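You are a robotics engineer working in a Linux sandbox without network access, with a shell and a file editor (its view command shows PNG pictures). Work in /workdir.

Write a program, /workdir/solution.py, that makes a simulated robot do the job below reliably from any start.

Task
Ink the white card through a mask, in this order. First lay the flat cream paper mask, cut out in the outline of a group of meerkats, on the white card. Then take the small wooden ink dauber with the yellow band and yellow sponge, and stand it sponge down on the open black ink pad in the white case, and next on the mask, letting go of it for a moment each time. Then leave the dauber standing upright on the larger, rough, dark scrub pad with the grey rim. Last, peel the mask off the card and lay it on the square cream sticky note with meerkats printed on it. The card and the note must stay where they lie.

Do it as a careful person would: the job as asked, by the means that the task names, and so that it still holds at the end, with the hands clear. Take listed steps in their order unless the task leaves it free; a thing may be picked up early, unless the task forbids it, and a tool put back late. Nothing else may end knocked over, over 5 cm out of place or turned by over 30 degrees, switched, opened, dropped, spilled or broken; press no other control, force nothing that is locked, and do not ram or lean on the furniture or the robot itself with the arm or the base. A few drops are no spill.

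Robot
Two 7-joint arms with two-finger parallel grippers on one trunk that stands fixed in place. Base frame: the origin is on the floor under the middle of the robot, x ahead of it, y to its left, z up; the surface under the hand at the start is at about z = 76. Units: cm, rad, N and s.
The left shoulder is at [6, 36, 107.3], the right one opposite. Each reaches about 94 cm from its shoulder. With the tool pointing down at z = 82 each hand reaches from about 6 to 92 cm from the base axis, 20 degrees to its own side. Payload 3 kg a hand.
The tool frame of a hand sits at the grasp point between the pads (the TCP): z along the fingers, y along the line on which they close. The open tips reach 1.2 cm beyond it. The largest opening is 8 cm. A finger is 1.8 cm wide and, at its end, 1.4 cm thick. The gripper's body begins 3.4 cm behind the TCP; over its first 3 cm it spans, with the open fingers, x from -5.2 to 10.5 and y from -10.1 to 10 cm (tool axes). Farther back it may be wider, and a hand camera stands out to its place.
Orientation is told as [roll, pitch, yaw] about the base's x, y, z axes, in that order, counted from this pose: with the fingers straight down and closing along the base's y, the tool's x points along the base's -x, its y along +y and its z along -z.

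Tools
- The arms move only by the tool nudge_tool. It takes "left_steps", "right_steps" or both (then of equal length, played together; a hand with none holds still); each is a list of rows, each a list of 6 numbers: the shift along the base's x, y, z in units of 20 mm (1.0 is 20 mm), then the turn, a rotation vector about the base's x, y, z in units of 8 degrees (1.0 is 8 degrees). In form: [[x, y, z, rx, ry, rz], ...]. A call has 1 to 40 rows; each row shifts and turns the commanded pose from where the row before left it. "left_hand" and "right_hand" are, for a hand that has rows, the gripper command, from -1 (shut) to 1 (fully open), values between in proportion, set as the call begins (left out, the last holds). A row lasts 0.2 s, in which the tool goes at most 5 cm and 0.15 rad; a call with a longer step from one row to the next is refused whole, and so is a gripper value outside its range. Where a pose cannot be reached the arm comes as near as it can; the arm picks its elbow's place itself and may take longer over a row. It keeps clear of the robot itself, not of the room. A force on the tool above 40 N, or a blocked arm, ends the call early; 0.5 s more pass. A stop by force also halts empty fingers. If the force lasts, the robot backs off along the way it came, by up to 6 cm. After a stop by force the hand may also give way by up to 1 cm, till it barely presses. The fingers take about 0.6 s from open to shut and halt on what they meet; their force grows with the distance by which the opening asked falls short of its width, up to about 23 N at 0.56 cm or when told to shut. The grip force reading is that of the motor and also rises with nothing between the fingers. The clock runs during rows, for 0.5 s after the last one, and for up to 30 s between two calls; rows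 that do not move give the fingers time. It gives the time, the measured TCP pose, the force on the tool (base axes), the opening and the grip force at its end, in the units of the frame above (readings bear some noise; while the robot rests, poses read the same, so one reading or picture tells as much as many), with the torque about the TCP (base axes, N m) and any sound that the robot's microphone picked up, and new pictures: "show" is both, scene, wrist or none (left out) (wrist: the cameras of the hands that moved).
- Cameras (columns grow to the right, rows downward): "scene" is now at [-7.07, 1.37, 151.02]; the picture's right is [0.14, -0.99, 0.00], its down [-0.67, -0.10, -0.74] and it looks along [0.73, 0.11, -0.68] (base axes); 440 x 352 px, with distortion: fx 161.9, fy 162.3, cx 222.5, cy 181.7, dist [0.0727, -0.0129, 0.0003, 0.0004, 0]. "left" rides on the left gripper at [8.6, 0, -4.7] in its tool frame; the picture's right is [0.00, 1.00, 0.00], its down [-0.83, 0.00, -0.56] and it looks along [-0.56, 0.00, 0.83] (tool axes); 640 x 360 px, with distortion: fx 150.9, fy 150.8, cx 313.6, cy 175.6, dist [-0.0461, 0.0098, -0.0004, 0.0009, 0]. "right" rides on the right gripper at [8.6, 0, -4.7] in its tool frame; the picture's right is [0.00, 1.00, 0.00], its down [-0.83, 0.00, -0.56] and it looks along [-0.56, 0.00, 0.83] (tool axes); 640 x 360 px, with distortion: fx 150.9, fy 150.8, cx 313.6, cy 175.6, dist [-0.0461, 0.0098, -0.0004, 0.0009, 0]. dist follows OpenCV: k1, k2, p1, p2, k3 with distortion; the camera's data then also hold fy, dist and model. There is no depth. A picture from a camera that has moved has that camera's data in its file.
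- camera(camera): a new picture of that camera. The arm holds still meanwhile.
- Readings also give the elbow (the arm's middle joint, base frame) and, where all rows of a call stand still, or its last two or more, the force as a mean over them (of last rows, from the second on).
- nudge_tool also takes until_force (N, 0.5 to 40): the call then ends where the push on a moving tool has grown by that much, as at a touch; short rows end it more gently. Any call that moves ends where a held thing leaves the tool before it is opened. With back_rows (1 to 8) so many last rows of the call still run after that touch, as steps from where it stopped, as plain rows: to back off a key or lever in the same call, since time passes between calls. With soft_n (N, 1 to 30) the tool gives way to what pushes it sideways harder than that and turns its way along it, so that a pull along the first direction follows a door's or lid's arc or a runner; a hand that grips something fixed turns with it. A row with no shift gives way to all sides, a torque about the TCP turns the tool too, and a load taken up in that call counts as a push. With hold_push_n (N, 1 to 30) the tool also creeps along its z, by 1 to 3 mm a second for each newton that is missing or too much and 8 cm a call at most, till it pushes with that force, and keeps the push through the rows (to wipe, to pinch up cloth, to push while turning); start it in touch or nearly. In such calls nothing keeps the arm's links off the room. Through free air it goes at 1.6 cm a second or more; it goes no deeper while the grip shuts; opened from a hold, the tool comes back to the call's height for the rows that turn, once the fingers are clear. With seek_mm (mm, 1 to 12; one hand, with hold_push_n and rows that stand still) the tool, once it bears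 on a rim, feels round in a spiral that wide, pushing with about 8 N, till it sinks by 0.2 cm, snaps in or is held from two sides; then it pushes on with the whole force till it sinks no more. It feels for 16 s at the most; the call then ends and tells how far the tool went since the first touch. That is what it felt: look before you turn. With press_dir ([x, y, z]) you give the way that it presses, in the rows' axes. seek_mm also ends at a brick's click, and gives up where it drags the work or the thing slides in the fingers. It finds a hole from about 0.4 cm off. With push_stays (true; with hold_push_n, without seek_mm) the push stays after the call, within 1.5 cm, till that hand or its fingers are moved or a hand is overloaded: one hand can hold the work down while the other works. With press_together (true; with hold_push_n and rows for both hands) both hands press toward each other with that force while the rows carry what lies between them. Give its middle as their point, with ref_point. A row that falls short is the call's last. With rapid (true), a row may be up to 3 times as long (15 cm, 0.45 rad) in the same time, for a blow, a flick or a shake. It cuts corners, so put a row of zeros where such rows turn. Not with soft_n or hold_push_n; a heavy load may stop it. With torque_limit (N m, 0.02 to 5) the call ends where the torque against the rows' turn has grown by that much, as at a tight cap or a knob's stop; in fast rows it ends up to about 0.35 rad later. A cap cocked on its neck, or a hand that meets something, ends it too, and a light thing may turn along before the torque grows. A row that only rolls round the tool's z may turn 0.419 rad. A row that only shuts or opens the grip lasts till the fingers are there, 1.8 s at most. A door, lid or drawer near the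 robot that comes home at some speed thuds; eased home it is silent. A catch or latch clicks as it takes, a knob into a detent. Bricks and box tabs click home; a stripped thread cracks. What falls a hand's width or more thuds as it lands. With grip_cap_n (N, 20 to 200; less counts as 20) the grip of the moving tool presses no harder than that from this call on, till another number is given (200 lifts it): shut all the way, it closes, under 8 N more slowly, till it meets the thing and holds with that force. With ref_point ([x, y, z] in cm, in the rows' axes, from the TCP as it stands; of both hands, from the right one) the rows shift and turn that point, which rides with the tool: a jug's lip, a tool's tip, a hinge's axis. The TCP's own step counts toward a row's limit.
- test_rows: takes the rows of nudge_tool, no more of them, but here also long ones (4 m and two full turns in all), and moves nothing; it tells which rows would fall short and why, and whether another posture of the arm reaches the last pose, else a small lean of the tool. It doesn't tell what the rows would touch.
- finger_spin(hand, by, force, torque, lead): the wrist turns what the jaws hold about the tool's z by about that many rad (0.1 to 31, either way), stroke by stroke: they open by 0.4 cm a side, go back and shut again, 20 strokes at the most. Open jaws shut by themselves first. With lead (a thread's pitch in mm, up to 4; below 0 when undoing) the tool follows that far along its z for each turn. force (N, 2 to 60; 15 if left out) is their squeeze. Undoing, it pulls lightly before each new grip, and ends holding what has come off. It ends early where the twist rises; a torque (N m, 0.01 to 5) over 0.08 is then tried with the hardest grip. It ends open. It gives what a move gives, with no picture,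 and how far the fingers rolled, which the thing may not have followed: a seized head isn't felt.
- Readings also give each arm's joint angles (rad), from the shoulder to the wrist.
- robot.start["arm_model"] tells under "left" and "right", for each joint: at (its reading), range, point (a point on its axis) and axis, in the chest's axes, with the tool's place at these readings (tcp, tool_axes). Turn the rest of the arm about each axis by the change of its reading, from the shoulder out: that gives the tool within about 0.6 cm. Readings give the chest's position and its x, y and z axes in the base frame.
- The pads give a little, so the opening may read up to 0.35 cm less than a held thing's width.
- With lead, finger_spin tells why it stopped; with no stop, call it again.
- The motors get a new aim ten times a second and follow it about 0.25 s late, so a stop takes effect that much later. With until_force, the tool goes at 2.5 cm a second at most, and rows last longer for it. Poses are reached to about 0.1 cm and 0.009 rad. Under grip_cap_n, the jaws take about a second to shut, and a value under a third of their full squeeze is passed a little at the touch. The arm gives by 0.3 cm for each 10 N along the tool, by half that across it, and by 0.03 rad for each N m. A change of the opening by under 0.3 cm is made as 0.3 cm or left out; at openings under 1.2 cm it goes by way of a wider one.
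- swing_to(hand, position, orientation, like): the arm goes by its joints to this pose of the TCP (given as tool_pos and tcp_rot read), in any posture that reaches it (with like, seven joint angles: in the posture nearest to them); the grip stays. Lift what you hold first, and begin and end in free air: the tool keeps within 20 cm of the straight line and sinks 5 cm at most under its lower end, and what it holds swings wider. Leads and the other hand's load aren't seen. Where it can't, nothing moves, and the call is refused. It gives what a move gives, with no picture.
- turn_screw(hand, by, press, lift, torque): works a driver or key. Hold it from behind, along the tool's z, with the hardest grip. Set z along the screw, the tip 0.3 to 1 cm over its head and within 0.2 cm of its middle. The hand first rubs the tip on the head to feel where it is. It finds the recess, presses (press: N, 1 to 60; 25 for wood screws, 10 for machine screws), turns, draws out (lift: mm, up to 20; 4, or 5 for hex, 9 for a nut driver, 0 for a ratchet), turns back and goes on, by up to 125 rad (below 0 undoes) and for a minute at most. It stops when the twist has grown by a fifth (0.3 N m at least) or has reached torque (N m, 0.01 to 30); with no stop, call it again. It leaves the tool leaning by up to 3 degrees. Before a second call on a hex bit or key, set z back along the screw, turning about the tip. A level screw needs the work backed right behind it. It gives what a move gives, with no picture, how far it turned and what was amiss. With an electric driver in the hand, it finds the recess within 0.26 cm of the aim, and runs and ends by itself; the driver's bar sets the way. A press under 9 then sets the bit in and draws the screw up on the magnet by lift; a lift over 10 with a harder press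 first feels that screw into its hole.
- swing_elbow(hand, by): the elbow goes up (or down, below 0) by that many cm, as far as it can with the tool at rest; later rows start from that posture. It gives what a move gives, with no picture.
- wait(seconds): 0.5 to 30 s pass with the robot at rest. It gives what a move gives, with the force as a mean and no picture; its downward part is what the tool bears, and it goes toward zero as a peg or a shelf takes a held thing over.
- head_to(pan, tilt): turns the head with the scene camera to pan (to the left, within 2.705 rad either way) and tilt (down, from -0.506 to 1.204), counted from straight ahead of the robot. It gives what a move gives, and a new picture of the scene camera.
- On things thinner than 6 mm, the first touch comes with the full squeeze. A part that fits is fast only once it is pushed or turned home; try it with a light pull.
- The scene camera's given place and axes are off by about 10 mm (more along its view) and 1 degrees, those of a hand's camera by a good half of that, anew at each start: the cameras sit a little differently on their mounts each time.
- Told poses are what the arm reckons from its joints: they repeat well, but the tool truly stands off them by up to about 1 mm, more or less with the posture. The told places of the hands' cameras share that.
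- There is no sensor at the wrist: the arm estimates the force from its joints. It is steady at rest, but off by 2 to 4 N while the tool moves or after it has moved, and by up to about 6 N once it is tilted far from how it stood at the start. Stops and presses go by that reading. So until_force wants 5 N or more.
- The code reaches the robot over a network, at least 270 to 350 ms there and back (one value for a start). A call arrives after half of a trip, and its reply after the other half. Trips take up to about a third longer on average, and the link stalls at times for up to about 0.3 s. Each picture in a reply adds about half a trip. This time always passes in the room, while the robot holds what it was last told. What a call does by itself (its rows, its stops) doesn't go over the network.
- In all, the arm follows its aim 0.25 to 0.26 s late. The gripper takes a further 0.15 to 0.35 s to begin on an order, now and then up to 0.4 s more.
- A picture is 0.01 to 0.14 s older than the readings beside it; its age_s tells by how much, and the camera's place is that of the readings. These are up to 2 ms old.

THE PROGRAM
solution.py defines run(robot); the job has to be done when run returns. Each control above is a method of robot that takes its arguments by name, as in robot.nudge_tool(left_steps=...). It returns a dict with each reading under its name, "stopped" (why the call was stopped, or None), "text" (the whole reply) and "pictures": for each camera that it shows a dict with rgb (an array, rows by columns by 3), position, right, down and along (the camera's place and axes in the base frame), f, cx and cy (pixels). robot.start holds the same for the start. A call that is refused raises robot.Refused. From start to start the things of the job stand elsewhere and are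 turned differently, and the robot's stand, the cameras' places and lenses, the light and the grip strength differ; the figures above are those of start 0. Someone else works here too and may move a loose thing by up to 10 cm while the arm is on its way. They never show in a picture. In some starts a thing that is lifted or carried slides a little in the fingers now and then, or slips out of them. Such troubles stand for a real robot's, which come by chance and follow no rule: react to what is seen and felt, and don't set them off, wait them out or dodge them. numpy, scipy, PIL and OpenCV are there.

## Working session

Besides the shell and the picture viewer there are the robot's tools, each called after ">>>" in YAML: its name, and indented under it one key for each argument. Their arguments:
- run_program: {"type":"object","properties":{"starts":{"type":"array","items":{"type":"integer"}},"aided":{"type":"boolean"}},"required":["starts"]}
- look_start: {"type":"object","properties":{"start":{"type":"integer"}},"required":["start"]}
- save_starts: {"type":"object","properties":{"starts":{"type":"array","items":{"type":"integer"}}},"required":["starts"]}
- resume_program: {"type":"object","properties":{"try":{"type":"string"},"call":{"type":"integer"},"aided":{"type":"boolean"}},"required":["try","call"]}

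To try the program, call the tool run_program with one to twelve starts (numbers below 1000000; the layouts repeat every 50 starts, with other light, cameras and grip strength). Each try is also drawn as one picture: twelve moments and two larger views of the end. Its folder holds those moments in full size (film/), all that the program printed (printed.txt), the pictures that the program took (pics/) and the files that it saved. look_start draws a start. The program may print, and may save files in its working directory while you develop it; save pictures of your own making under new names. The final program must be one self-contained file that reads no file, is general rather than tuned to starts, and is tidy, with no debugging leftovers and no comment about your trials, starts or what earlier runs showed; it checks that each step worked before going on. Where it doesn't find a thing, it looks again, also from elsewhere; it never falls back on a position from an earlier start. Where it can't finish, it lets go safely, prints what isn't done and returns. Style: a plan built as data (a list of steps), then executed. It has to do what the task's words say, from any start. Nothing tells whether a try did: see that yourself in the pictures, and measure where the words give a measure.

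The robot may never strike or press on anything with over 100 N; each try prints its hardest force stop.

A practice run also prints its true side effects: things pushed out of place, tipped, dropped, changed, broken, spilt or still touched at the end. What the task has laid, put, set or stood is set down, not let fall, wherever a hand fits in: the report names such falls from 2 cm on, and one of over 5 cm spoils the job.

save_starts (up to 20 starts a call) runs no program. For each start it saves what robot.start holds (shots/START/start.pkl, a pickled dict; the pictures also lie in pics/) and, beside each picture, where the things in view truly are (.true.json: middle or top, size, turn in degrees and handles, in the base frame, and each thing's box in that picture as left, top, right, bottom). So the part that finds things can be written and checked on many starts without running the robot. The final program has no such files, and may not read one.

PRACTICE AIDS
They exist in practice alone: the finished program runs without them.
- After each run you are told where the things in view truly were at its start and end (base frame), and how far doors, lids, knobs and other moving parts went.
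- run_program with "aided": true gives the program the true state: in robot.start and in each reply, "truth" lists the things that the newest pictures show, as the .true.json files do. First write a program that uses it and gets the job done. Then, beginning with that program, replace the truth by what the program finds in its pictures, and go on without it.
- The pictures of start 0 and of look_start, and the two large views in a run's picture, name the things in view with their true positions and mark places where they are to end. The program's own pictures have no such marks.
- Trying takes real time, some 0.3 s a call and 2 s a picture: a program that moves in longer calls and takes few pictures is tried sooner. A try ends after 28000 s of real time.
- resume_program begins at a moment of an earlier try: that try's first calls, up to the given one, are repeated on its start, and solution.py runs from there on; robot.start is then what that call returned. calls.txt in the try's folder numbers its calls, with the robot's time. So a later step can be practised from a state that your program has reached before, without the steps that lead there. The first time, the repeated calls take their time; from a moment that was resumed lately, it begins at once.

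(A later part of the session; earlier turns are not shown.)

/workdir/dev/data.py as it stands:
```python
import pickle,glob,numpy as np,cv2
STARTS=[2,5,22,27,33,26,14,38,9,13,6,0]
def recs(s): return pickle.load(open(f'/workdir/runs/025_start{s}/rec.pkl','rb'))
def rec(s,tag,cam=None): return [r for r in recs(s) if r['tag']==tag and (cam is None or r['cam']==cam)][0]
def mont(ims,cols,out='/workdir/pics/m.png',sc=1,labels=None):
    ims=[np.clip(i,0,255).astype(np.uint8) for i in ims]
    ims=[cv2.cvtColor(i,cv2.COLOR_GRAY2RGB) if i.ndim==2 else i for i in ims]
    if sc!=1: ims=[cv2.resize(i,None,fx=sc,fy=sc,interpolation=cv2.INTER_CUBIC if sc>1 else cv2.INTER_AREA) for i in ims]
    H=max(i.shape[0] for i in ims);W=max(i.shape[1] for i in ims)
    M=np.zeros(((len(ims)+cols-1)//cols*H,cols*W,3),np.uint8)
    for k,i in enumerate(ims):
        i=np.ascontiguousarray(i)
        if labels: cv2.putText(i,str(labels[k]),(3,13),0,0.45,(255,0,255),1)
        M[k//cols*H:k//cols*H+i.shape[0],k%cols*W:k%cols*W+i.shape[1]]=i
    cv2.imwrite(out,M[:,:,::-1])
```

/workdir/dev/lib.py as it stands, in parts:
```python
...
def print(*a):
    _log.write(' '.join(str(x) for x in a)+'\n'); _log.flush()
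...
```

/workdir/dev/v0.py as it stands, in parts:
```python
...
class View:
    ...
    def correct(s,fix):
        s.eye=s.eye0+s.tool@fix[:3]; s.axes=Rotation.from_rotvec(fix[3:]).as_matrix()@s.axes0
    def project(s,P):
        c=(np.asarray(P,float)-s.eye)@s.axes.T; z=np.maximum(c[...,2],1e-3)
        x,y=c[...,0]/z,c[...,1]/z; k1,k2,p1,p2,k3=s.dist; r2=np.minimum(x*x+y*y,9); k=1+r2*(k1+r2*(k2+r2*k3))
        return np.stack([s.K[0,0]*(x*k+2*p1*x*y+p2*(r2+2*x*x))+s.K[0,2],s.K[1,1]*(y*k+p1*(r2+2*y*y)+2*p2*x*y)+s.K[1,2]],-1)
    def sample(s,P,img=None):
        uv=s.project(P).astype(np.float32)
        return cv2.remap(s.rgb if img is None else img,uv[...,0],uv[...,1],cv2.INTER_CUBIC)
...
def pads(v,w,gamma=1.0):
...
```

View /workdir/pics/m.png

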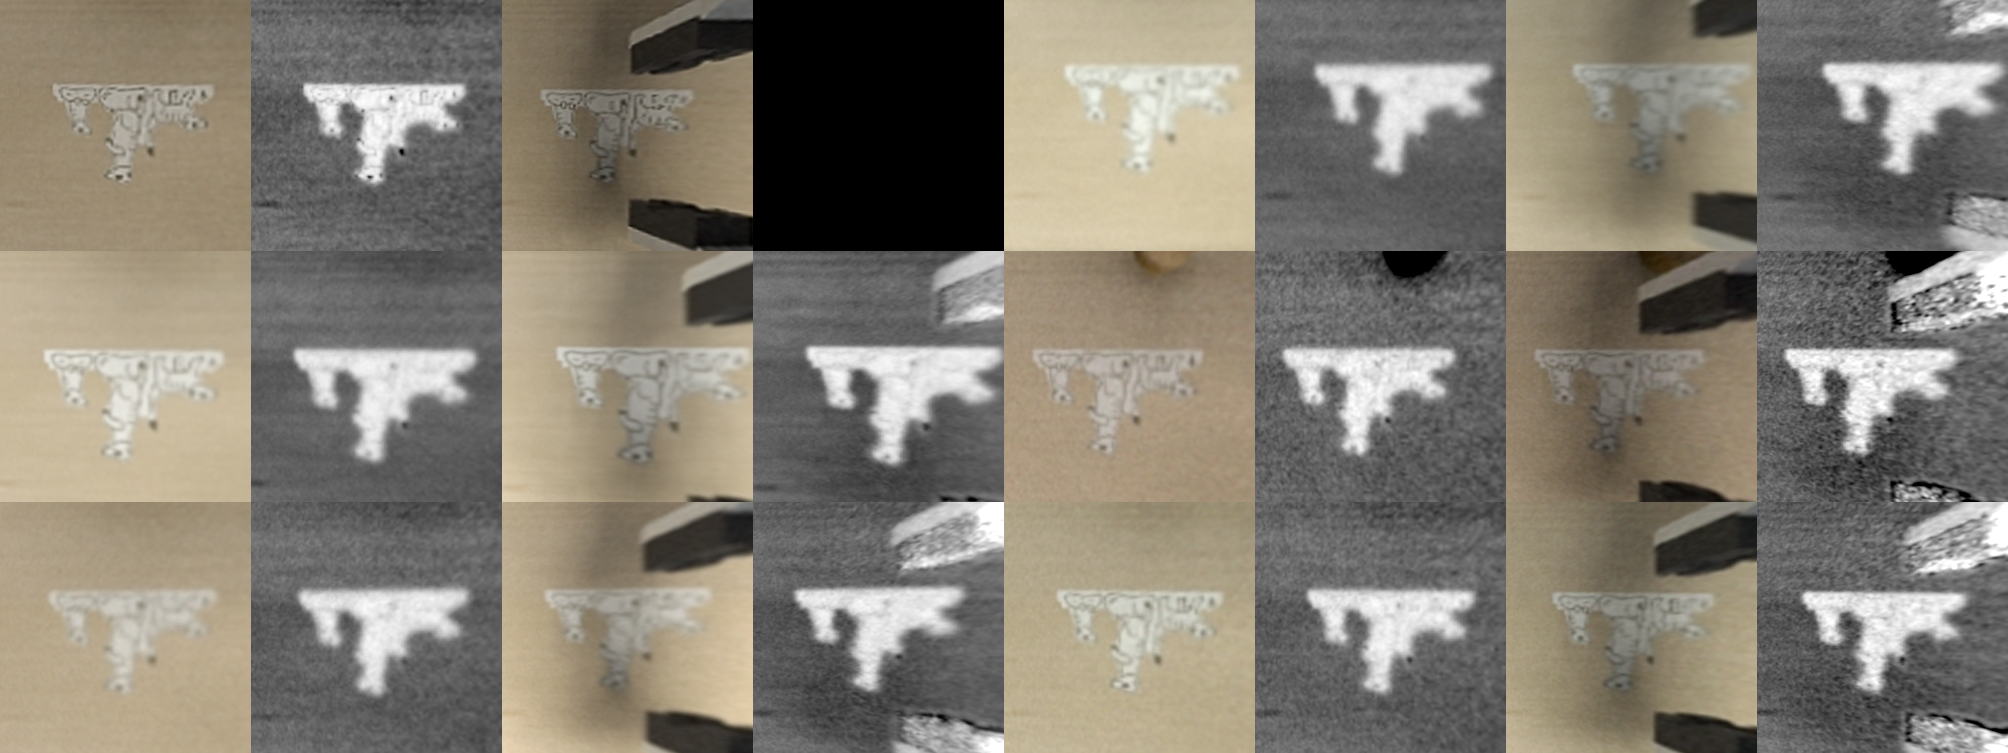

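```bash
cd /workdir/dev; cat > f1.py <<'E'
from data import *; from v0 import *
np.set_printoptions(precision=3,suppress=True,linewidth=170)
MASK='flat meerkat mask'
def calib(s,cam,model,tags=('R1','R1w','R2','ink','daub1','daub2','mask2','L1','L1w','scrub'),gamma=1.0):
    obs=[]
    for r in recs(s):
        if r['cam']==cam and r['tag'] in tags:
            v=mk(r); p=pads(v,r['w'],gamma)
            if p is not None: obs.append((v,r['w'],p))
    return obs
def solve(obs,model):
    xi,zi,e,xt,zt=model
    def res(f):
        fix=np.array([f[0],f[1],f[2],0,0,f[3]]); o=[]
        for v,w,p in obs:
            v.correct(fix)
            for k,side in enumerate((-1,1)):
                a=v.project(v.tcp+v.tool@[xi,side*(w/2+e),zi]); b=v.project(v.tcp+v.tool@[xt,side*(w/2+0.5),zt])
                o+=[a[0]-p[k,0],b[1]-p[k,1]]
        return np.array(o+[f[3]/0.02*0.3])
    f=optimize.least_squares(res,np.zeros(4),loss='soft_l1',f_scale=0.3); x=f.x
    return np.array([x[0],x[1],x[2],0,0,x[3]]),np.median(abs(f.fun))
def chroma(v): 
    return np.log((v.rgb[...,2]+3)/(v.rgb[...,0]+3)).astype(np.float32)
if __name__=='__main__':
    model=[-0.9,0.6,0,0.9,1.18]
    maps=[]
    for s in STARTS:
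        obs=calib(s,'right',model); fix,e=solve(obs,model); print(s,len(obs),fix,round(e,2))
        for tag in('mask1',):
            r=rec(s,tag); v=mk(r,fix); c=r['truth'][MASK]['centre']
            a=np.arange(-4.5,4.51,0.03); X,Y=np.meshgrid(c[0]+a,c[1]+a,indexing='ij')
            m=v.sample(np.stack([X,Y,0*X+76.02],-1),chroma(v)); lo=np.median(m); hi=np.percentile(cv2.GaussianBlur(m,(0,0),3),96)
            maps.append(np.clip((m-lo)/(hi-lo),-0.3,1.3).astype(np.float32))
    ref=maps[3]
    for it in range(2):
        al=[];Ws=[]
        for m in maps:
            W=np.eye(2,3,dtype=np.float32)
            cc,W=cv2.findTransformECC(cv2.GaussianBlur(ref,(0,0),5),cv2.GaussianBlur(m,(0,0),5),W,cv2.MOTION_AFFINE,(3,100,1e-6))
            Ws.append(np.vstack([W,[0,0,1]]))
        Wm=np.mean(Ws,0)
        for m,W in zip(maps,Ws):
            W=(W@np.linalg.inv(Wm))[:2]; al.append(cv2.warpAffine(m,W,m.shape,flags=cv2.INTER_LINEAR|cv2.WARP_INVERSE_MAP))
            if it: print((W@[150,150,1]-150)[::-1]*0.03,W[:,:2].ravel())
        ref=np.mean(al,0)
    sharp=np.mean([al[i] for i in (1,2,3,4,5,10)],0)
    np.save('/tmp/ref.npy',sharp)
    cs,_=cv2.findContours((sharp>0.5).astype(np.uint8),cv2.RETR_EXTERNAL,cv2.CHAIN_APPROX_NONE); c=max(cs,key=len)
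    p=cv2.approxPolyDP(c,2.6,True)[:,0]; print(len(p)); print(np.round((p[:,::-1]-150)*0.03,2).tolist())
    im=cv2.cvtColor(np.clip(40+sharp*180,0,255).astype(np.uint8),cv2.COLOR_GRAY2RGB); im=cv2.resize(im,None,fx=2,fy=2); cv2.polylines(im,[p*2],True,(255,0,0)); mont([im],1)
E
python3 f1.py
```

```text
2 7 [ 1.06  -0.817  0.317  0.     0.     0.004] 0.19
5 7 [ 0.871 -0.521 -0.934  0.     0.     0.007] 0.22
22 6 [ 0.281  0.466  0.794  0.     0.    -0.   ] 0.22
27 7 [ 0.83  -0.232 -0.423  0.     0.     0.003] 0.28
33 7 [-0.282  0.334 -0.033  0.     0.    -0.   ] 0.37
26 7 [-0.127  0.136  0.245  0.     0.     0.001] 0.17
14 7 [ 0.46  -0.148 -0.248  0.     0.    -0.008] 0.19
38 7 [ 0.288  0.583  0.279  0.     0.    -0.013] 0.22
9 7 [ 0.993 -0.308 -1.159  0.     0.    -0.001] 0.17
13 7 [ 1.002 -0.19  -1.151  0.     0.     0.002] 0.16
6 7 [ 1.126  0.173 -1.072  0.     0.     0.011] 0.35
0 7 [ 0.108  0.527  0.039  0.     0.    -0.   ] 0.29
[-0.145 -0.035] [ 0.999  0.004 -0.009  1.005]
[0.13  0.024] [ 1.003  0.002 -0.002  0.999]
[-0.053  0.004] [ 1.002 -0.008  0.008  0.998]
[ 0.072 -0.005] [ 0.999 -0.     0.003  0.998]
[-0.053  0.077] [1.001 0.002 0.003 0.996]
[ 0.088 -0.009] [ 0.998  0.005 -0.006  1.001]
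[-0.037  0.202] [ 1.003  0.006 -0.008  0.999]
[ 0.023 -0.115] [ 1.001 -0.006  0.007  1.002]
[-0.076 -0.008] [ 0.999 -0.014  0.003  1.003]
[0.032 0.161] [ 0.996  0.007 -0.002  1.003]
[ 0.065 -0.129] [0.998 0.002 0.004 0.997]
[-0.047 -0.167] [ 1.     0.001 -0.     1.   ]
41
[[-1.29, -3.66], [-0.9, -3.6], [-0.39, -3.09], [0.6, -2.88], [0.75, -2.7], [0.81, -2.22], [0.63, -2.07], [0.24, -2.22], [-0.57, -2.1], [-0.6, -1.71], [-0.24, -1.35], [-0.21, -1.17], [0.51, -1.14], [1.29, -1.41], [1.68, -1.11], [2.04, -1.11], [2.55, -1.32], [2.67, -0.96], [2.55, -0.96], [2.52, -0.81], [2.73, -0.87], [2.82, -0.69], [2.67, -0.36], [2.49, -0.42], [1.41, -0.18], [1.23, 0.0], [1.23, 0.57], [0.72, 0.57], [0.42, 0.75], [0.27, 1.05], [0.24, 1.53], [0.57, 2.01], [0.45, 2.7], [0.21, 2.76], [-0.15, 2.34], [-0.48, 2.28], [-0.66, 2.82], [-0.96, 3.12], [-1.32, 3.03], [-1.38, 2.61], [-1.38, -3.57]]
```

View /workdir/pics/m.png

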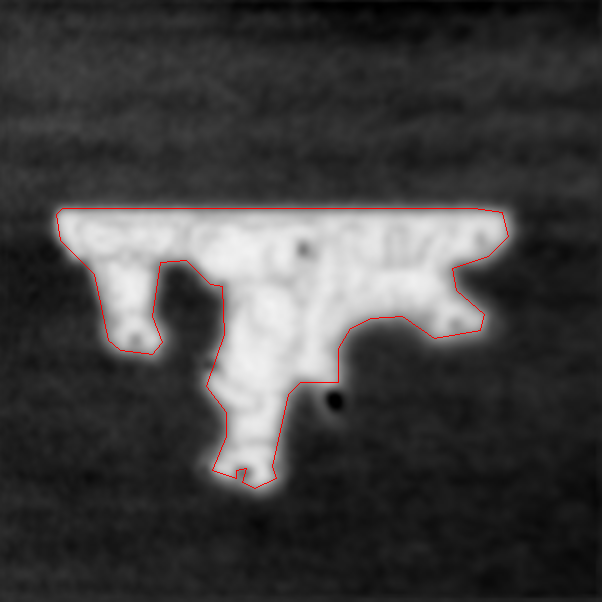

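```bash
cd /workdir/dev; cat > f2.py <<'E'
from f1 import *
model=[-0.9,0.6,0,0.9,1.18]
ims=[];L=[]
for s in [5,2,22,27,14,38]:
    fix,e=solve(calib(s,'right',model),model)
    for tag in ('R2','card'):
        r=rec(s,tag); v=mk(r,fix); c=np.array(r['truth']['white stamped card']['centre'])+[3,-7,0]
        a=np.arange(-15,15.01,0.1); b=np.arange(-18,18.01,0.1); X,Y=np.meshgrid(c[0]+a,c[1]+b,indexing='ij'); P=np.stack([X,Y,0*X+76.3],-1)
        t=v.sample(P); ch=cv2.GaussianBlur(v.sample(P,chroma(v)),(0,0),1.5); ch-=np.median(ch)
        ims+=[t,150+ch*2000]; L+=[f'{s} {tag}','']
mont(ims,4,labels=L)
E
python3 f2.py
```

```text
(no output)
```

View /workdir/pics/m.png

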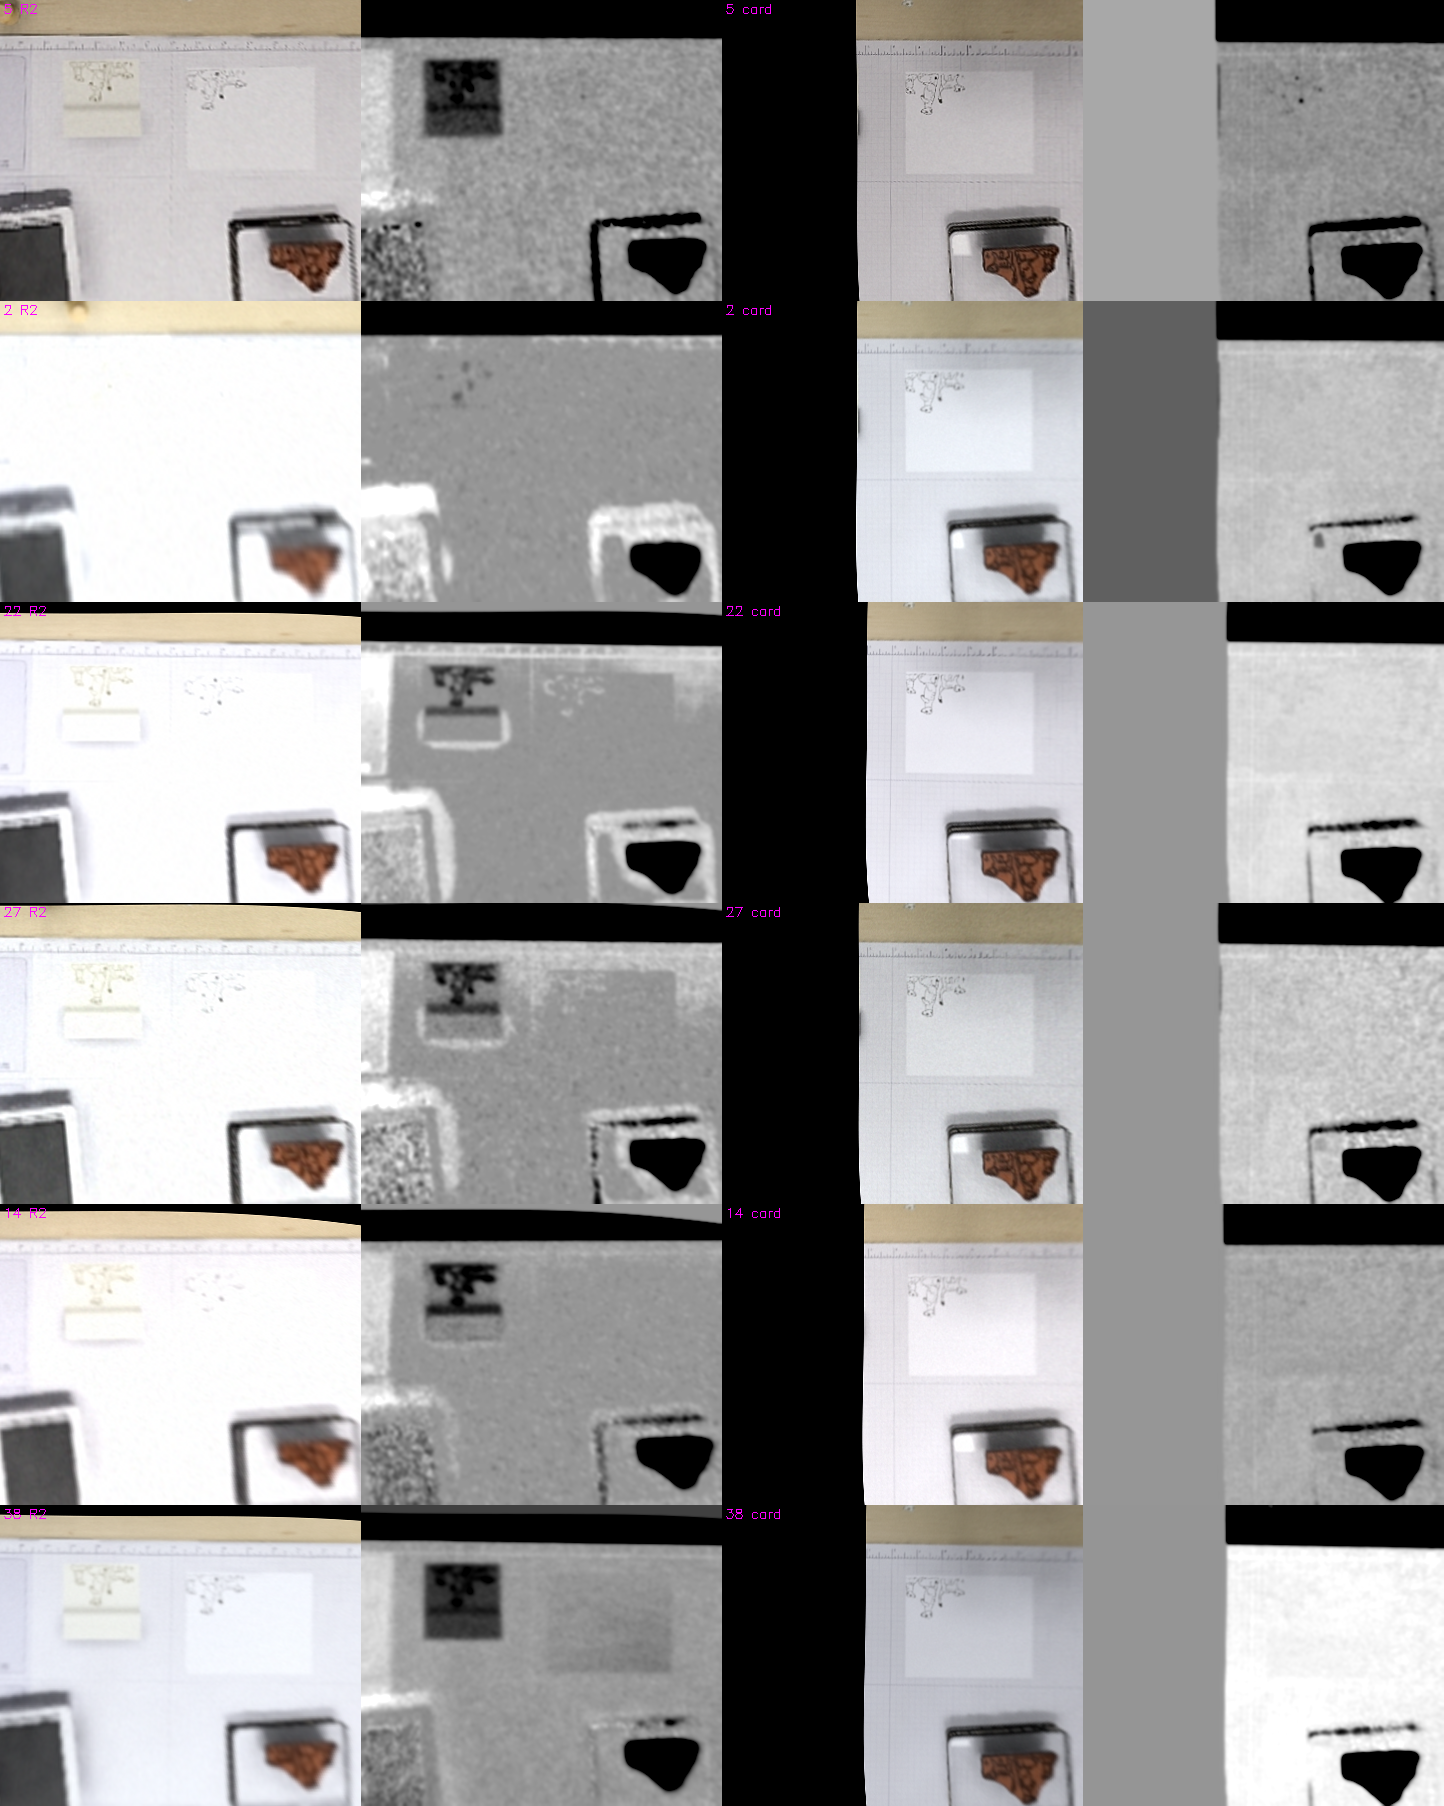

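```bash
cd /workdir/dev; cat > f3.py <<'E'
from f1 import *
import json
model=[-0.9,0.6,0,0.9,1.18]
ims=[];L=[]
for s in [5,22,33,2]:
    fix,e=solve(calib(s,'right',model),model)
    for tag in ('R1','daub1','daub2','note'):
        r=rec(s,tag); v=mk(r,fix); c=np.array(r['truth']['yellow ink dauber']['centre'])
        # sample on a vertical plane through the axis, facing the camera
        d=c-v.eye; d[2]=0; d/=np.linalg.norm(d); n=np.array([-d[1],d[0],0])
        a=np.arange(-3,3.01,0.04); b=np.arange(6,-4.01,-0.04); B,A=np.meshgrid(b,a,indexing='ij'); P=c+A[...,None]*n+B[...,None]*[0,0,1.0]
        t=v.sample(P); ch=v.sample(P,chroma(v)); ch-=np.median(ch)
        ims+=[t,190+ch*170]; L+=[f'{s} {tag}','']
mont(ims,12,labels=L)
import glob
fs=sorted(glob.glob('/workdir/runs/023_start3/pics/*right.png'))[-2:]
ims=[]
for f in fs:
    im=cv2.imread(f)[:,:,::-1].astype(np.float32)[120:290,220:420]; ch=np.log((im[...,2]+3)/(im[...,0]+3)); ch-=np.median(ch); ims+=[im,170+ch*1200]
mont(ims,4,out='/workdir/pics/m2.png',sc=2.2)
E
python3 f3.py
```

```text
(no output)
```

View /workdir/pics/m.png

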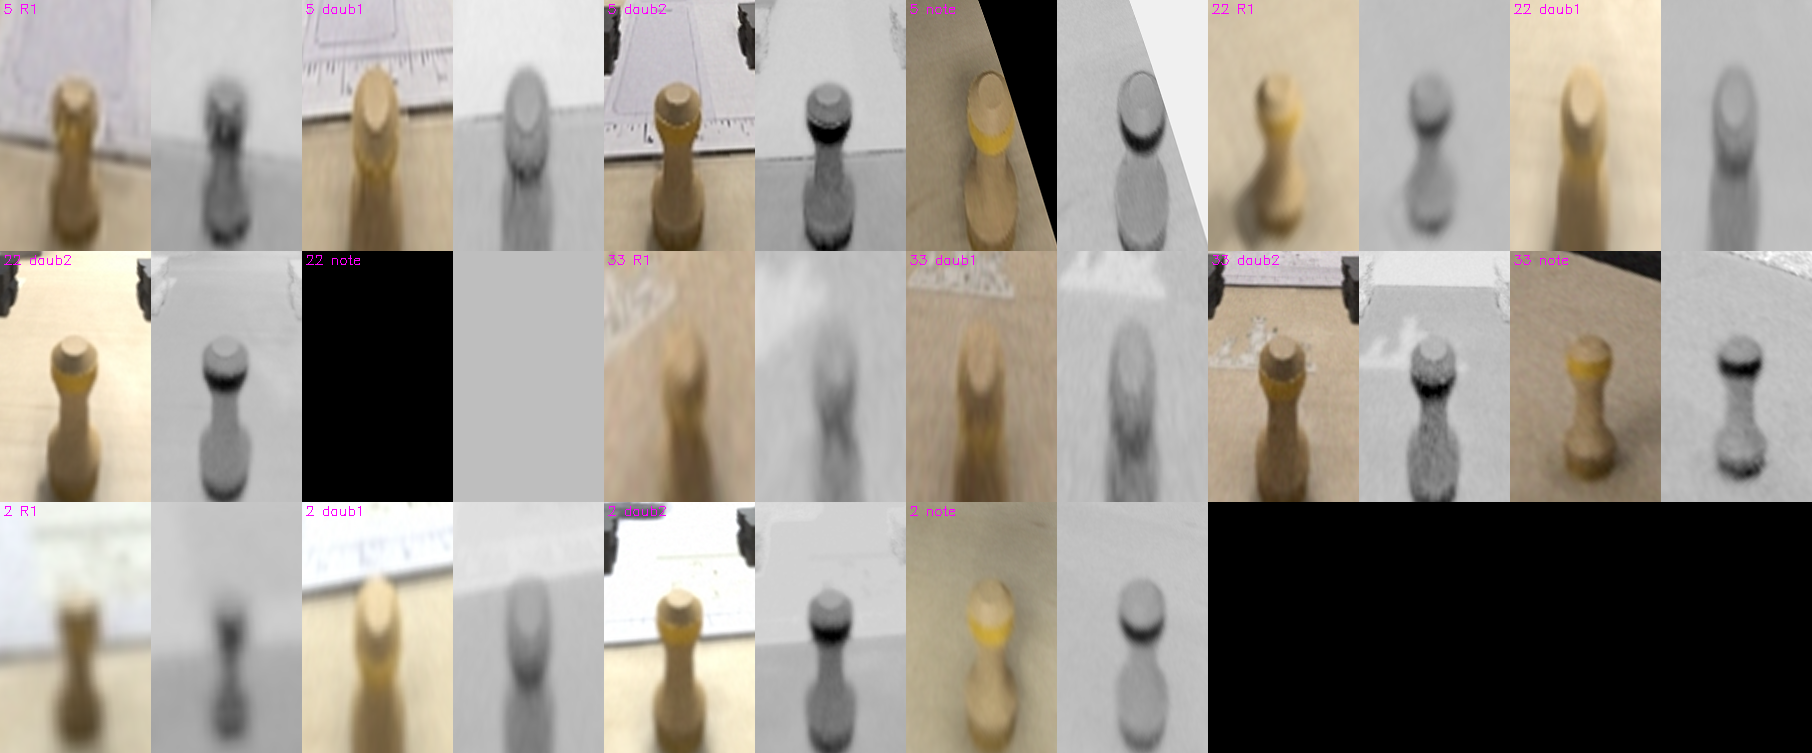

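View /workdir/pics/m2.png

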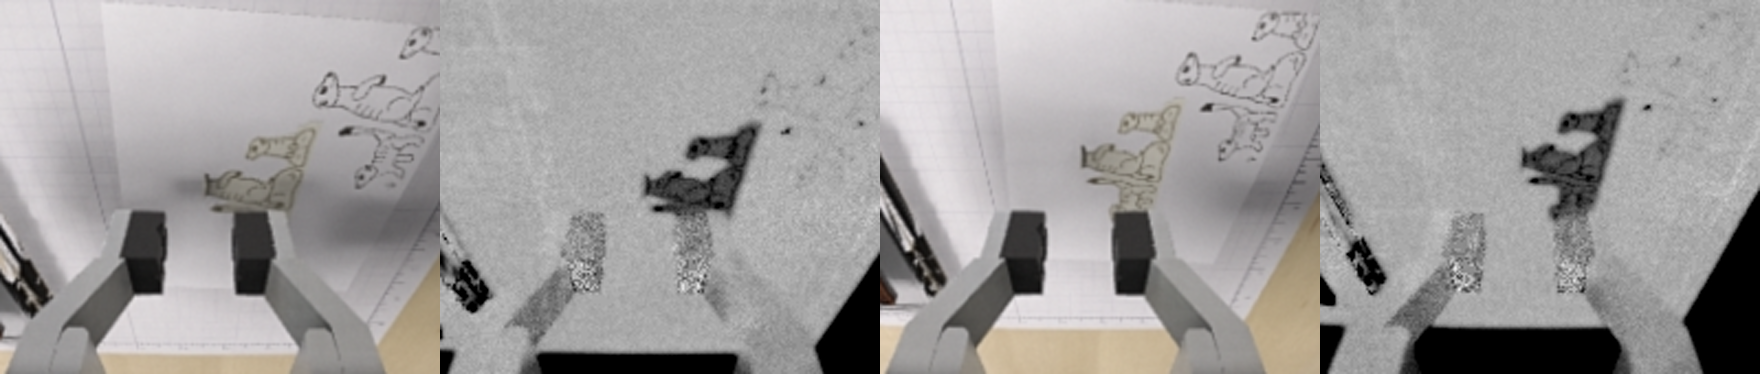

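```bash
mkdir -p /workdir/src; cd /workdir/src; cat > a_head.py <<'E'
"""Ink a card through a paper mask with a two-armed robot.

Lengths are in cm, angles in rad, all in the robot's base frame. Things are found with the hand
cameras, whose mounts are first corrected against the fingertips. The mask is handled by its
faces only: a fingertip turns up the tall meerkat's head, and that tab is pinched.
"""
import math
from dataclasses import dataclass, field

import cv2
import numpy as np
from scipy import ndimage, optimize
from scipy.spatial.transform import Rotation

TABLE = 76.0
PAPER = TABLE + 0.33            # top of the card and the note, which lie on the grid pad
FINGER_TIP = 1.18               # how far the fingertips reach beyond the tool's centre point
FINGERS_DOWN = np.diag([-1.0, 1.0, -1.0])

# The mask's outline about its middle; x runs from the straight base to the tall meerkat's head.
MASK_OUTLINE = np.array([
    (-1.4, -3.38), (-0.9, -3.33), (-0.39, -2.82), (0.6, -2.61), (0.78, -2.4), (0.81, -1.95),
    (0.63, -1.8), (0.24, -1.95), (-0.57, -1.83), (-0.6, -1.44), (-0.21, -1.0), (0.51, -0.87),
    (1.29, -1.14), (1.68, -0.84), (2.04, -0.84), (2.55, -1.05), (2.8, -0.45), (2.67, -0.09),
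    (2.4, -0.14), (1.41, 0.09), (1.23, 0.27), (1.23, 0.84), (0.72, 0.84), (0.42, 1.02),
    (0.27, 1.32), (0.24, 1.8), (0.57, 2.28), (0.45, 2.97), (0.21, 3.03), (-0.15, 2.61),
    (-0.48, 2.55), (-0.66, 3.09), (-0.96, 3.39), (-1.4, 3.34)])
MASK_BASE, HEAD_TIP, HEAD_Y = -1.4, 2.75, -0.5

# The dauber from its sponge up: height, radius and yellowness.
DAUBER_PROFILE = np.array([
    (0.0, 1.0, 0.6), (0.65, 1.0, 0.6), (0.7, 1.05, 0.25), (1.3, 1.0, 0.25), (2.1, 0.58, 0.25),
    (3.0, 0.58, 0.25), (3.55, 0.85, 0.25), (3.6, 0.92, 1.0), (4.2, 0.92, 1.0), (4.25, 0.9, 0.25),
    (5.0, 0.5, 0.15)])
DAUBER_BAND = 3.9


@dataclass(frozen=True)
class Patch:
    """A rectangle that stands out from its surroundings in one layer of a picture."""
    name: str
    size: tuple
    z: float
    layer: str
    contrast: float


CARD = Patch("white card", (10.2, 12.7), PAPER, "light", 0.045)
NOTE = Patch("sticky note", (7.6, 7.6), PAPER, "blue", -0.12)
INK_PAD = Patch("ink pad", (8.2, 5.2), TABLE + 2.6, "light", -1.0)
SCRUB_PAD = Patch("scrub pad", (14.0, 9.5), TABLE + 1.4, "light", -0.8)


class Failed(Exception):
    """A step could not be finished."""


def turn(angle):
    return Rotation.from_euler("z", angle).as_matrix()


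def wrap(angle, middle=0.0, period=2 * math.pi):
    return (angle - middle + period / 2) % period - period / 2 + middle


@dataclass
class Place:
    """Where a thing lies or stands, and how well the picture bore that out."""
    at: np.ndarray
    heading: float = 0.0
    score: float = 1.0

    def point(self, x, y, z=0.0):
        """Base-frame points from coordinates in the thing's own frame."""
        return self.at + np.stack(np.broadcast_arrays(x, y, z), -1) @ turn(self.heading).T

    def own(self, point):
        return (np.asarray(point) - self.at) @ turn(self.heading)

    def distance(self, other):
        return float(np.linalg.norm(self.at[:2] - other.at[:2]))


E
cat > b_vision.py <<'E'
# ---------------------------------------------------------------- seeing

class View:
    """A hand camera's picture together with the geometry that it was taken in."""

    def __init__(self, picture, tcp, tool, opening, mount):
        self.picture, self.tcp, self.tool, self.opening = picture, tcp, tool, opening
        red, green, blue = np.moveaxis(picture["rgb"].astype(np.float32) + 6.0, -1, 0)
        self.layers = {"light": np.log((red + green + blue) / 3), "blue": np.log(blue / red),
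                       "yellow": np.log(np.minimum(red, green) / blue)}
        self.set_mount(mount)

    def set_mount(self, mount):
        """Correct the told camera by a shift in tool axes and a roll about its line of sight."""
        told = np.array([self.picture[axis] for axis in ("right", "down", "along")], float)
        self.eye = np.asarray(self.picture["position"], float) + self.tool @ mount[:3]
        self.axes = turn(mount[3]) @ told

    def project(self, points):
        lens = self.picture
        ray = (np.asarray(points, float) - self.eye) @ self.axes.T
        depth = np.maximum(ray[..., 2], 1e-3)
        x, y = ray[..., 0] / depth, ray[..., 1] / depth
        k1, k2, p1, p2, k3 = lens["dist"]
        r2 = np.minimum(x * x + y * y, 9.0)
        radial = 1 + r2 * (k1 + r2 * (k2 + r2 * k3))
        u = lens["f"] * (x * radial + 2 * p1 * x * y + p2 * (r2 + 2 * x * x)) + lens["cx"]
        v = lens["fy"] * (y * radial + p1 * (r2 + 2 * y * y) + 2 * p2 * x * y) + lens["cy"]
        return np.stack([u, v], -1)

    def unproject(self, pixel, z):
        """The point at height z that shows at this pixel."""
        lens = self.picture
        matrix = np.array([[lens["f"], 0, lens["cx"]], [0, lens["fy"], lens["cy"]], [0, 0, 1]])
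        flat = cv2.undistortPoints(np.array([[pixel]], float), matrix, np.asarray(lens["dist"]))
        ray = np.append(flat.ravel(), 1.0) @ self.axes
        return self.eye + ray * (z - self.eye[2]) / min(ray[2], -1e-3)

    def pad_marks(self):
        """For each finger pad, the column of its inner side and the row of its tip."""
        half = self.opening / 2
        return np.array([(self.project(self.tcp + self.tool @ [-0.9, side * half, 0.6])[0],
                          self.project(self.tcp + self.tool @ [0.9, side * (half + 0.5), 1.4])[1])
                         for side in (-1, 1)])

    def clear(self, pixels):
        """Which pixels lie in the picture and are not hidden by the hand."""
        (left, tip), (right, _) = self.pad_marks()
        u, v = pixels[..., 0], pixels[..., 1]
        outside = np.maximum(left - u, u - right)
        lowest = np.where(outside < -4, tip + 45, tip - 4 + np.clip(outside - 35, 0, 45))
        return (u > 1) & (u < self.picture["rgb"].shape[1] - 2) & (v > 1) & (v < lowest)

    def sample(self, layer, points):
        """A layer's values at these points, and whether each of them is in sight."""
        pixels = self.project(points)
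        values = ndimage.map_coordinates(self.layers[layer], [pixels[..., 1], pixels[..., 0]],
                                         order=1, mode="nearest")
        return values, self.clear(pixels)


def lattice(half_x, half_y, step):
    return np.meshgrid(*(step * np.arange(-round(half / step), round(half / step) + 1)
                         for half in (half_x, half_y)), indexing="ij")


def edge_along(profile, start, way):
    """Where a brightness profile, followed out of a dark area near `start`, is half way up."""
    near = np.arange(start - 4, start + 5)
    steepest = near[np.argmax(way * np.gradient(profile)[near])]
    span = steepest + way * np.arange(-3, 4)
    rising = np.maximum.accumulate(profile[span])
    return float(np.interp((rising[0] + rising[-1]) / 2, rising, span))


def measure_pads(view):
    """The pads' marks as they show in the picture, or None if the pads are not distinct."""
    grey = np.exp(view.layers["light"])
    dark = cv2.GaussianBlur(grey, (0, 0), 0.8) < 0.47 * np.percentile(grey[195:275, 230:400], 60)
    labels, count = ndimage.label(ndimage.binary_opening(dark, np.ones((7, 7))))
    blobs = [np.nonzero(labels == k) for k in range(1, count + 1)]
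    marks = []
    for side, (column, row) in zip((-1, 1), view.pad_marks()):
        near = [(v, u) for v, u in blobs if 300 < len(u) < 1200
                and math.hypot(u.mean() - column - 9 * side, v.mean() - row - 18) < 30]
        if len(near) != 1:
            return None
        v, u = near[0]
        inner = u.max() if side < 0 else u.min()
        tip = edge_along(grey[:, inner + side * np.arange(5, 13)].mean(1), v.min(), -1)
        marks.append((edge_along(grey[round(tip) + np.arange(10, 18)].mean(0), inner, -side), tip))
    return np.array(marks)


def fit_mount(sightings):
    """The camera mount that explains the measured pads, and the misfit in pixels."""
    def misfit(mount):
        for view, _ in sightings:
            view.set_mount(mount)
        return np.append([view.pad_marks() - marks for view, marks in sightings], 15 * mount[3])

    fit = optimize.least_squares(misfit, np.zeros(4), loss="soft_l1", f_scale=0.3)
    return fit.x, float(np.percentile(np.abs(fit.fun), 80))


def find_patch(view, patch, around, radius):
    """The best place for a rectangle whose four sides all show the patch's contrast."""
    step, blur = 0.2, 0.25
    half = np.array(patch.size) / 2
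    x, y = lattice(*[radius + np.hypot(*half) + 1] * 2, step)
    sides = np.round(half / step).astype(int)

    def best_at(heading):
        frame = Place(np.array([*around[:2], patch.z]), heading)
        values, seen = view.sample(patch.layer, frame.point(x, y))
        seen = ndimage.minimum_filter(seen, 5)
        slopes = [ndimage.gaussian_filter(values, blur / step, order) * 3 * blur / step
                  / patch.contrast for order in ((1, 0), (0, 1))]
        weight = seen * np.exp(-(ndimage.maximum_filter(np.hypot(*slopes), 5) / 5) ** 2)
        support = []
        for axis, slope in enumerate(slopes):
            line = ndimage.uniform_filter1d(np.tanh(slope) * weight, 2 * sides[1 - axis], 1 - axis)
            support += [np.roll(line, sides[axis], axis), -np.roll(line, -sides[axis], axis)]
        score = (np.min(support, 0) + np.mean(support, 0)) / 2 * (np.hypot(x, y) <= radius)
        k = np.unravel_index(np.argmax(score), score.shape)
        return Place(frame.point(x[k], y[k]), heading, float(score[k]))

    period = math.pi / 2 if half[0] == half[1] else math.pi
    found = max(map(best_at, np.arange(-period / 2, period / 2, period / 30)), key=score_of)
    return max(map(best_at, found.heading + np.radians(np.arange(-3, 4))), key=score_of)


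def score_of(place):
    return place.score


def mask_stencil(x, y, blur):
    """The mask's softened silhouette at points of its own frame, and the points near it."""
    step, half = 0.04, 150
    shape = np.zeros((2 * half + 1,) * 2, np.uint8)
    cv2.fillPoly(shape, [np.round(MASK_OUTLINE[:, ::-1] / step + half).astype(np.int32)], 1)
    depth = (ndimage.distance_transform_edt(shape) - ndimage.distance_transform_edt(1 - shape))
    depth = ndimage.map_coordinates(depth * step, [x / step + half, y / step + half],
                                    order=1, mode="nearest")
    return 0.5 + 0.5 * np.tanh(depth / blur), depth > -0.9


def find_mask(view, z, contrast, around, radius):
    """The mask lying flat at height z, where it is bluer than its ground by about `contrast`."""
    step = 0.2
    frame = Place(np.array([*around[:2], z]))
    x, y = lattice(radius + 5, radius + 5, step)
    values, seen = view.sample("blue", frame.point(x, y))
    values, seen = (values / contrast).astype(np.float32), seen.astype(np.float32)
    headings = np.radians(np.arange(-180, 180, 12))
    tx, ty = lattice(5, 5, step)
    cos, sin = np.cos(headings)[:, None, None], np.sin(headings)[:, None, None]
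    best = Place(frame.at, 0.0, -1.0)
    for heading, shape, near in zip(headings, *mask_stencil(cos * tx + sin * ty,
                                                            cos * ty - sin * tx, 0.25)):
        mean = (near / near.sum()).astype(np.float32)
        pattern = (mean * (shape - shape[near].mean()) / shape[near].std()).astype(np.float32)
        spread = cv2.filter2D(values ** 2, -1, mean) - cv2.filter2D(values, -1, mean) ** 2
        score = cv2.filter2D(values, -1, pattern) / np.sqrt(np.maximum(spread, 0) + 0.02)
        score *= (cv2.filter2D(seen, -1, mean) > 0.8) & (np.hypot(x, y) <= radius)
        k = np.unravel_index(np.argmax(score), score.shape)
        if score[k] > best.score:
            best = Place(frame.point(x[k], y[k]), heading, float(score[k]))
    return fit_mask(view, contrast, best) if best.score > 0.5 else best


def fit_mask(view, contrast, guess):
    """Refine the mask's place on its outline, leaving out the head, which may be turned up."""
    x, y = lattice(4.0, 4.4, 0.08)
    shape, near = mask_stencil(x, y, 0.15)
    near &= (x < 1.8) & view.sample("blue", guess.point(x, y))[1]
    if near.sum() < 2000:
        return Place(guess.at, guess.heading, 0.0)
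    x, y = x[near], y[near]
    terms = np.column_stack([shape[near], np.ones_like(x), x, y])
    solver = np.linalg.pinv(terms)

    def explain(change):
        place = Place(guess.point(change[0], change[1]), guess.heading + change[2] / 3)
        values = view.sample("blue", place.point(x, y))[0] / contrast
        weights = solver @ values
        signal = max(weights[0], 0.0) * terms[:, 0].std()
        place.score = signal / math.sqrt(signal ** 2 + np.var(values - terms @ weights) + 0.005)
        return place

    simplex = np.vstack([np.zeros(3), 0.2 * np.eye(3)])
    fit = optimize.minimize(lambda change: -explain(change).score, simplex[0], method="Nelder-Mead",
                            options={"initial_simplex": simplex, "xatol": 0.004, "fatol": 1e-4})
    return explain(fit.x)


def head_reach(view, contrast, mask):
    """How far the head reaches along the mask's x: less than HEAD_TIP if it is turned up."""
    along = np.arange(0.8, 3.6, 0.02)
    x, y = np.meshgrid(along, HEAD_Y + np.linspace(-0.2, 0.2, 9), indexing="ij")
    profile = view.sample("blue", mask.point(x, y))[0].mean(1) / contrast
    level = (np.median(profile[along < 1.6]) + np.median(profile[along > 3.1])) / 2
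    return float(along[0] + 0.02 * np.count_nonzero(profile > level))


def draw_dauber(view, foot, axis):
    """How yellow the dauber would show: a picture cut-out and its upper left pixel."""
    heights = np.arange(0.0, 5.01, 0.1)
    radii, shades = (np.interp(heights, DAUBER_PROFILE[:, 0], DAUBER_PROFILE[:, k]) for k in (1, 2))
    angles = np.linspace(0, 2 * math.pi, 20, endpoint=False)
    ring = np.column_stack([np.cos(angles), np.sin(angles)]) @ np.linalg.svd([axis])[2][1:]
    discs = view.project(foot + heights[:, None, None] * axis + radii[:, None, None] * ring)
    margin = 2 + 0.3 * np.ptp(discs[0], axis=0).max()
    corner = np.floor(discs.min((0, 1)) - margin).astype(int)
    size = np.minimum(np.ceil(discs.max((0, 1)) + margin).astype(int) - corner, 200)
    canvas = np.zeros(3 * size[::-1], np.float32)
    for k in np.argsort(heights * np.dot(view.eye - foot, axis)):
        outline = np.round((discs[k] - corner) * 3 + 1).astype(np.int32)
        cv2.fillConvexPoly(canvas, outline, float(shades[k]))
    small = cv2.resize(canvas, tuple(int(n) for n in size), interpolation=cv2.INTER_AREA)
    return cv2.GaussianBlur(small, (0, 0), 1.0), corner


def match_dauber(view, yellow, foot, axis):
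    """Slide the drawn dauber over the picture near `foot`; gives its foot and the match."""
    border, score = 220, 0.0
    padded = cv2.copyMakeBorder(yellow, *[border] * 4, cv2.BORDER_CONSTANT, value=0)
    for reach in (12, 3):
        band = view.project(foot + DAUBER_BAND * axis)
        if not view.clear(band):
            return foot, 0.0
        drawn, corner = draw_dauber(view, foot, axis)
        left, top = np.maximum(corner + border - reach, 0)
        window = padded[top:top + drawn.shape[0] + 2 * reach, left:left + drawn.shape[1] + 2 * reach]
        gain = cv2.matchTemplate(window, drawn, cv2.TM_CCOEFF) / (drawn.var() * drawn.size)
        scores = cv2.matchTemplate(window, drawn, cv2.TM_CCOEFF_NORMED) * np.clip(gain / 0.3, 0, 1)
        scores = cv2.resize(scores, None, fx=5, fy=5, interpolation=cv2.INTER_CUBIC)
        _, score, _, peak = cv2.minMaxLoc(scores)
        band = band + (np.array(peak) - 2) / 5 - reach
        foot = view.unproject(band, foot[2] + DAUBER_BAND * axis[2]) - DAUBER_BAND * axis
    return foot, float(score)


def yellow_spots(view, wood):
    """What is yellower than the table's wood, and the pixels where that peaks."""
    yellow = np.clip(view.layers["yellow"] - wood - 0.03, 0, 1.2).astype(np.float32)
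    yellow *= np.clip((np.exp(view.layers["light"]) - 25) / 20, 0, 1)
    smooth = cv2.GaussianBlur(yellow, (0, 0), 1.2)
    rows, columns = np.nonzero((smooth == ndimage.maximum_filter(smooth, 9)) & (smooth > 0.1))
    spots = np.column_stack([columns, rows]).astype(float)
    return yellow, spots[view.clear(spots)]


def find_dauber(view, wood, z, around, radius):
    """The dauber standing sponge down at height z."""
    yellow, spots = yellow_spots(view, wood)
    up = np.array([0.0, 0.0, 1.0])
    best = Place(np.array([*around[:2], z]), 0.0, 0.0)
    for spot in spots:
        foot = view.unproject(spot, z + DAUBER_BAND) - DAUBER_BAND * up
        if np.linalg.norm(foot[:2] - around[:2]) < radius + 2:
            foot, score = match_dauber(view, yellow, foot, up)
            if score > best.score and np.linalg.norm(foot[:2] - around[:2]) < radius:
                best = Place(foot, 0.0, score)
    return best


E
cd ../dev; cat > vt.py <<'E'
import sys,time; from data import *
exec(open('/workdir/src/a_head.py').read()+open('/workdir/src/b_vision.py').read())
np.set_printoptions(precision=2,suppress=True,linewidth=170)
N=dict(mask='flat meerkat mask',card='white stamped card',note='stamped sticky note',daub='yellow ink dauber',ink='black ink pad',scrub='stamp scrub pad')
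def rot(r): return Rotation.from_euler('xyz',r).as_matrix()@FINGERS_DOWN
def mk(r,m=np.zeros(4)): return View(r['pic'],np.array(r['pos']),rot(r['rot']),r['w'],m)
def mount(s,cam,tags=('R1','R1w','daub1','daub2','mask2','L1','L1w','scrub')):
    S=[]
    for r in recs(s):
        if r['cam']==cam and r['tag'] in tags:
            v=mk(r); p=measure_pads(v)
            if p is not None: S.append((v,p))
    m,e=fit_mount(S); return m,e,len(S)
def tru(s,k): return np.array(recs(s)[-1]['truth'][N[k]]['centre'])
E
cat > t1.py <<'E'
from vt import *
E=[]
for s in STARTS:
    m,e,n=mount(s,'right'); o=f'{s:2d} {m} {e:.2f} {n}'; row=[]
    for tag in ('R1','daub1','card','mask1','mask2'):
        v=mk(rec(s,tag),m); t=time.time(); p=find_mask(v,76.02,0.2,np.array([45,-5]),25); d=p.at[:2]-tru(s,'mask')[:2]
        o+=f' | {d} {math.degrees(p.heading):.1f} {p.score:.2f}'; row+=list(d)
    print(o,'reach %.2f'%head_reach(v,0.2,p),'%.1fs'%(time.time()-t)); E.append(row)
print(np.median(E,0),np.std(E,0))
E
python3 t1.py
```

```text
 2 [ 1.2  -0.82  0.44  0.  ] 0.41 5 | [-0.88 -0.03] 0.2 0.87 | [-0.64 -0.13] 0.4 0.97 | [-0.03 -0.53] 0.4 0.97 | [-0.11 -0.48] 0.4 0.97 | [-0.09 -0.63] 0.3 0.97 reach 2.72 1.2s
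 5 [ 1.07 -0.5  -0.88  0.01] 0.58 5 | [-0.47  0.08] 0.7 0.94 | [-0.55 -0.01] 0.4 0.97 | [ 0.14 -0.53] 0.4 0.97 | [ 0.14 -0.45] 0.1 0.96 | [ 0.16 -0.51] 0.2 0.96 reach 2.80 1.1s
22 [ 0.37  0.47  0.94 -0.  ] 0.47 3 | [-0.04 -0.17] -0.3 0.94 | [-0.04 -0.48] -0.4 0.96 | [ 0.2  -0.19] 0.1 0.97 | [-0.04 -0.4 ] -0.6 0.97 | [-0.   -0.67] -0.5 0.97 reach 2.68 0.8s
27 [ 1.   -0.22 -0.32  0.  ] 0.77 4 | [-0.48 -0.2 ] -0.7 0.94 | [-0.47 -0.15] -0.1 0.97 | [ 0.22 -0.37] -0.1 0.97 | [ 0.08 -0.47] -0.3 0.97 | [ 0.11 -0.57] -0.4 0.96 reach 2.72 0.8s
33 [-0.11  0.34  0.04 -0.  ] 1.21 4 | [-0.7 -0. ] -0.7 0.92 | [-0.68  0.03] -0.5 0.94 | [-0.05 -0.36] -0.1 0.97 | [-0.05 -0.38] -0.2 0.97 | [-0.02 -0.41] -0.3 0.96 reach 2.74 0.8s
26 [0.05 0.15 0.34 0.  ] 0.45 5 | [-0.63  0.16] 0.7 0.95 | [-0.63  0.27] 0.3 0.96 | [ 0.14 -0.51] 0.4 0.97 | [ 0.11 -0.47] 0.2 0.97 | [ 0.13 -0.52] 0.2 0.96 reach 2.76 1.3s
14 [ 0.61 -0.14 -0.15 -0.01] 0.62 5 | [-0.63  0.01] 0.5 0.92 | [  8.  -21.8] -132.0 0.48 | [ 0.13 -0.23] 0.7 0.97 | [-0.02 -0.24] 0.4 0.97 | [-0.05 -0.4 ] 0.4 0.97 reach 2.74 0.8s
38 [ 0.44  0.6   0.37 -0.02] 0.56 4 | [-0.54 -0.35] -0.2 0.93 | [-0.39 -0.8 ] -0.5 0.95 | [ 0.16 -0.39] -0.5 0.97 | [ 0.03 -0.56] -0.6 0.97 | [ 0.02 -0.65] -0.6 0.97 reach 2.74 1.0s
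 9 [ 1.17 -0.32 -1.12 -0.  ] 0.64 4 | [-0.49 -0.18] -0.2 0.94 | [-0.56 -0.09] -0.3 0.95 | [ 0.06 -0.4 ] -0.2 0.97 | [-0.04 -0.47] -0.4 0.97 | [-0.02 -0.58] -0.3 0.97 reach 2.74 0.8s
13 [ 1.18 -0.17 -1.09  0.  ] 0.32 5 | [-0.64 -0.16] -0.0 0.92 | [  7.8 -21.8] -132.0 0.48 | [ 0.11 -0.23] -0.1 0.97 | [ 0.02 -0.3 ] 0.2 0.97 | [ 0.04 -0.36] 0.1 0.97 reach 2.72 1.0s
 6 [ 1.31  0.2  -1.01  0.01] 0.57 4 | [-0.77 -0.15] 0.0 0.95 | [-0.82 -0.01] -0.1 0.94 | [ 0.03 -0.54] -0.6 0.97 | [ 0.06 -0.6 ] -0.2 0.97 | [ 0.05 -0.63] -0.4 0.97 reach 2.74 1.1s
 0 [0.25 0.5  0.12 0.01] 0.85 5 | [-0.84 -0.18] 0.6 0.90 | [ 7.2 -9.6] 0.0 0.49 | [ 0.22 -0.63] 0.5 0.97 | [ 0.03 -0.59] 0.3 0.97 | [-0.02 -0.7 ] 0.3 0.97 reach 2.74 1.1s
[-0.63 -0.15 -0.51 -0.14  0.13 -0.4   0.02 -0.47  0.01 -0.57] [0.21 0.14 3.56 8.14 0.09 0.14 0.07 0.1  0.07 0.11]
```

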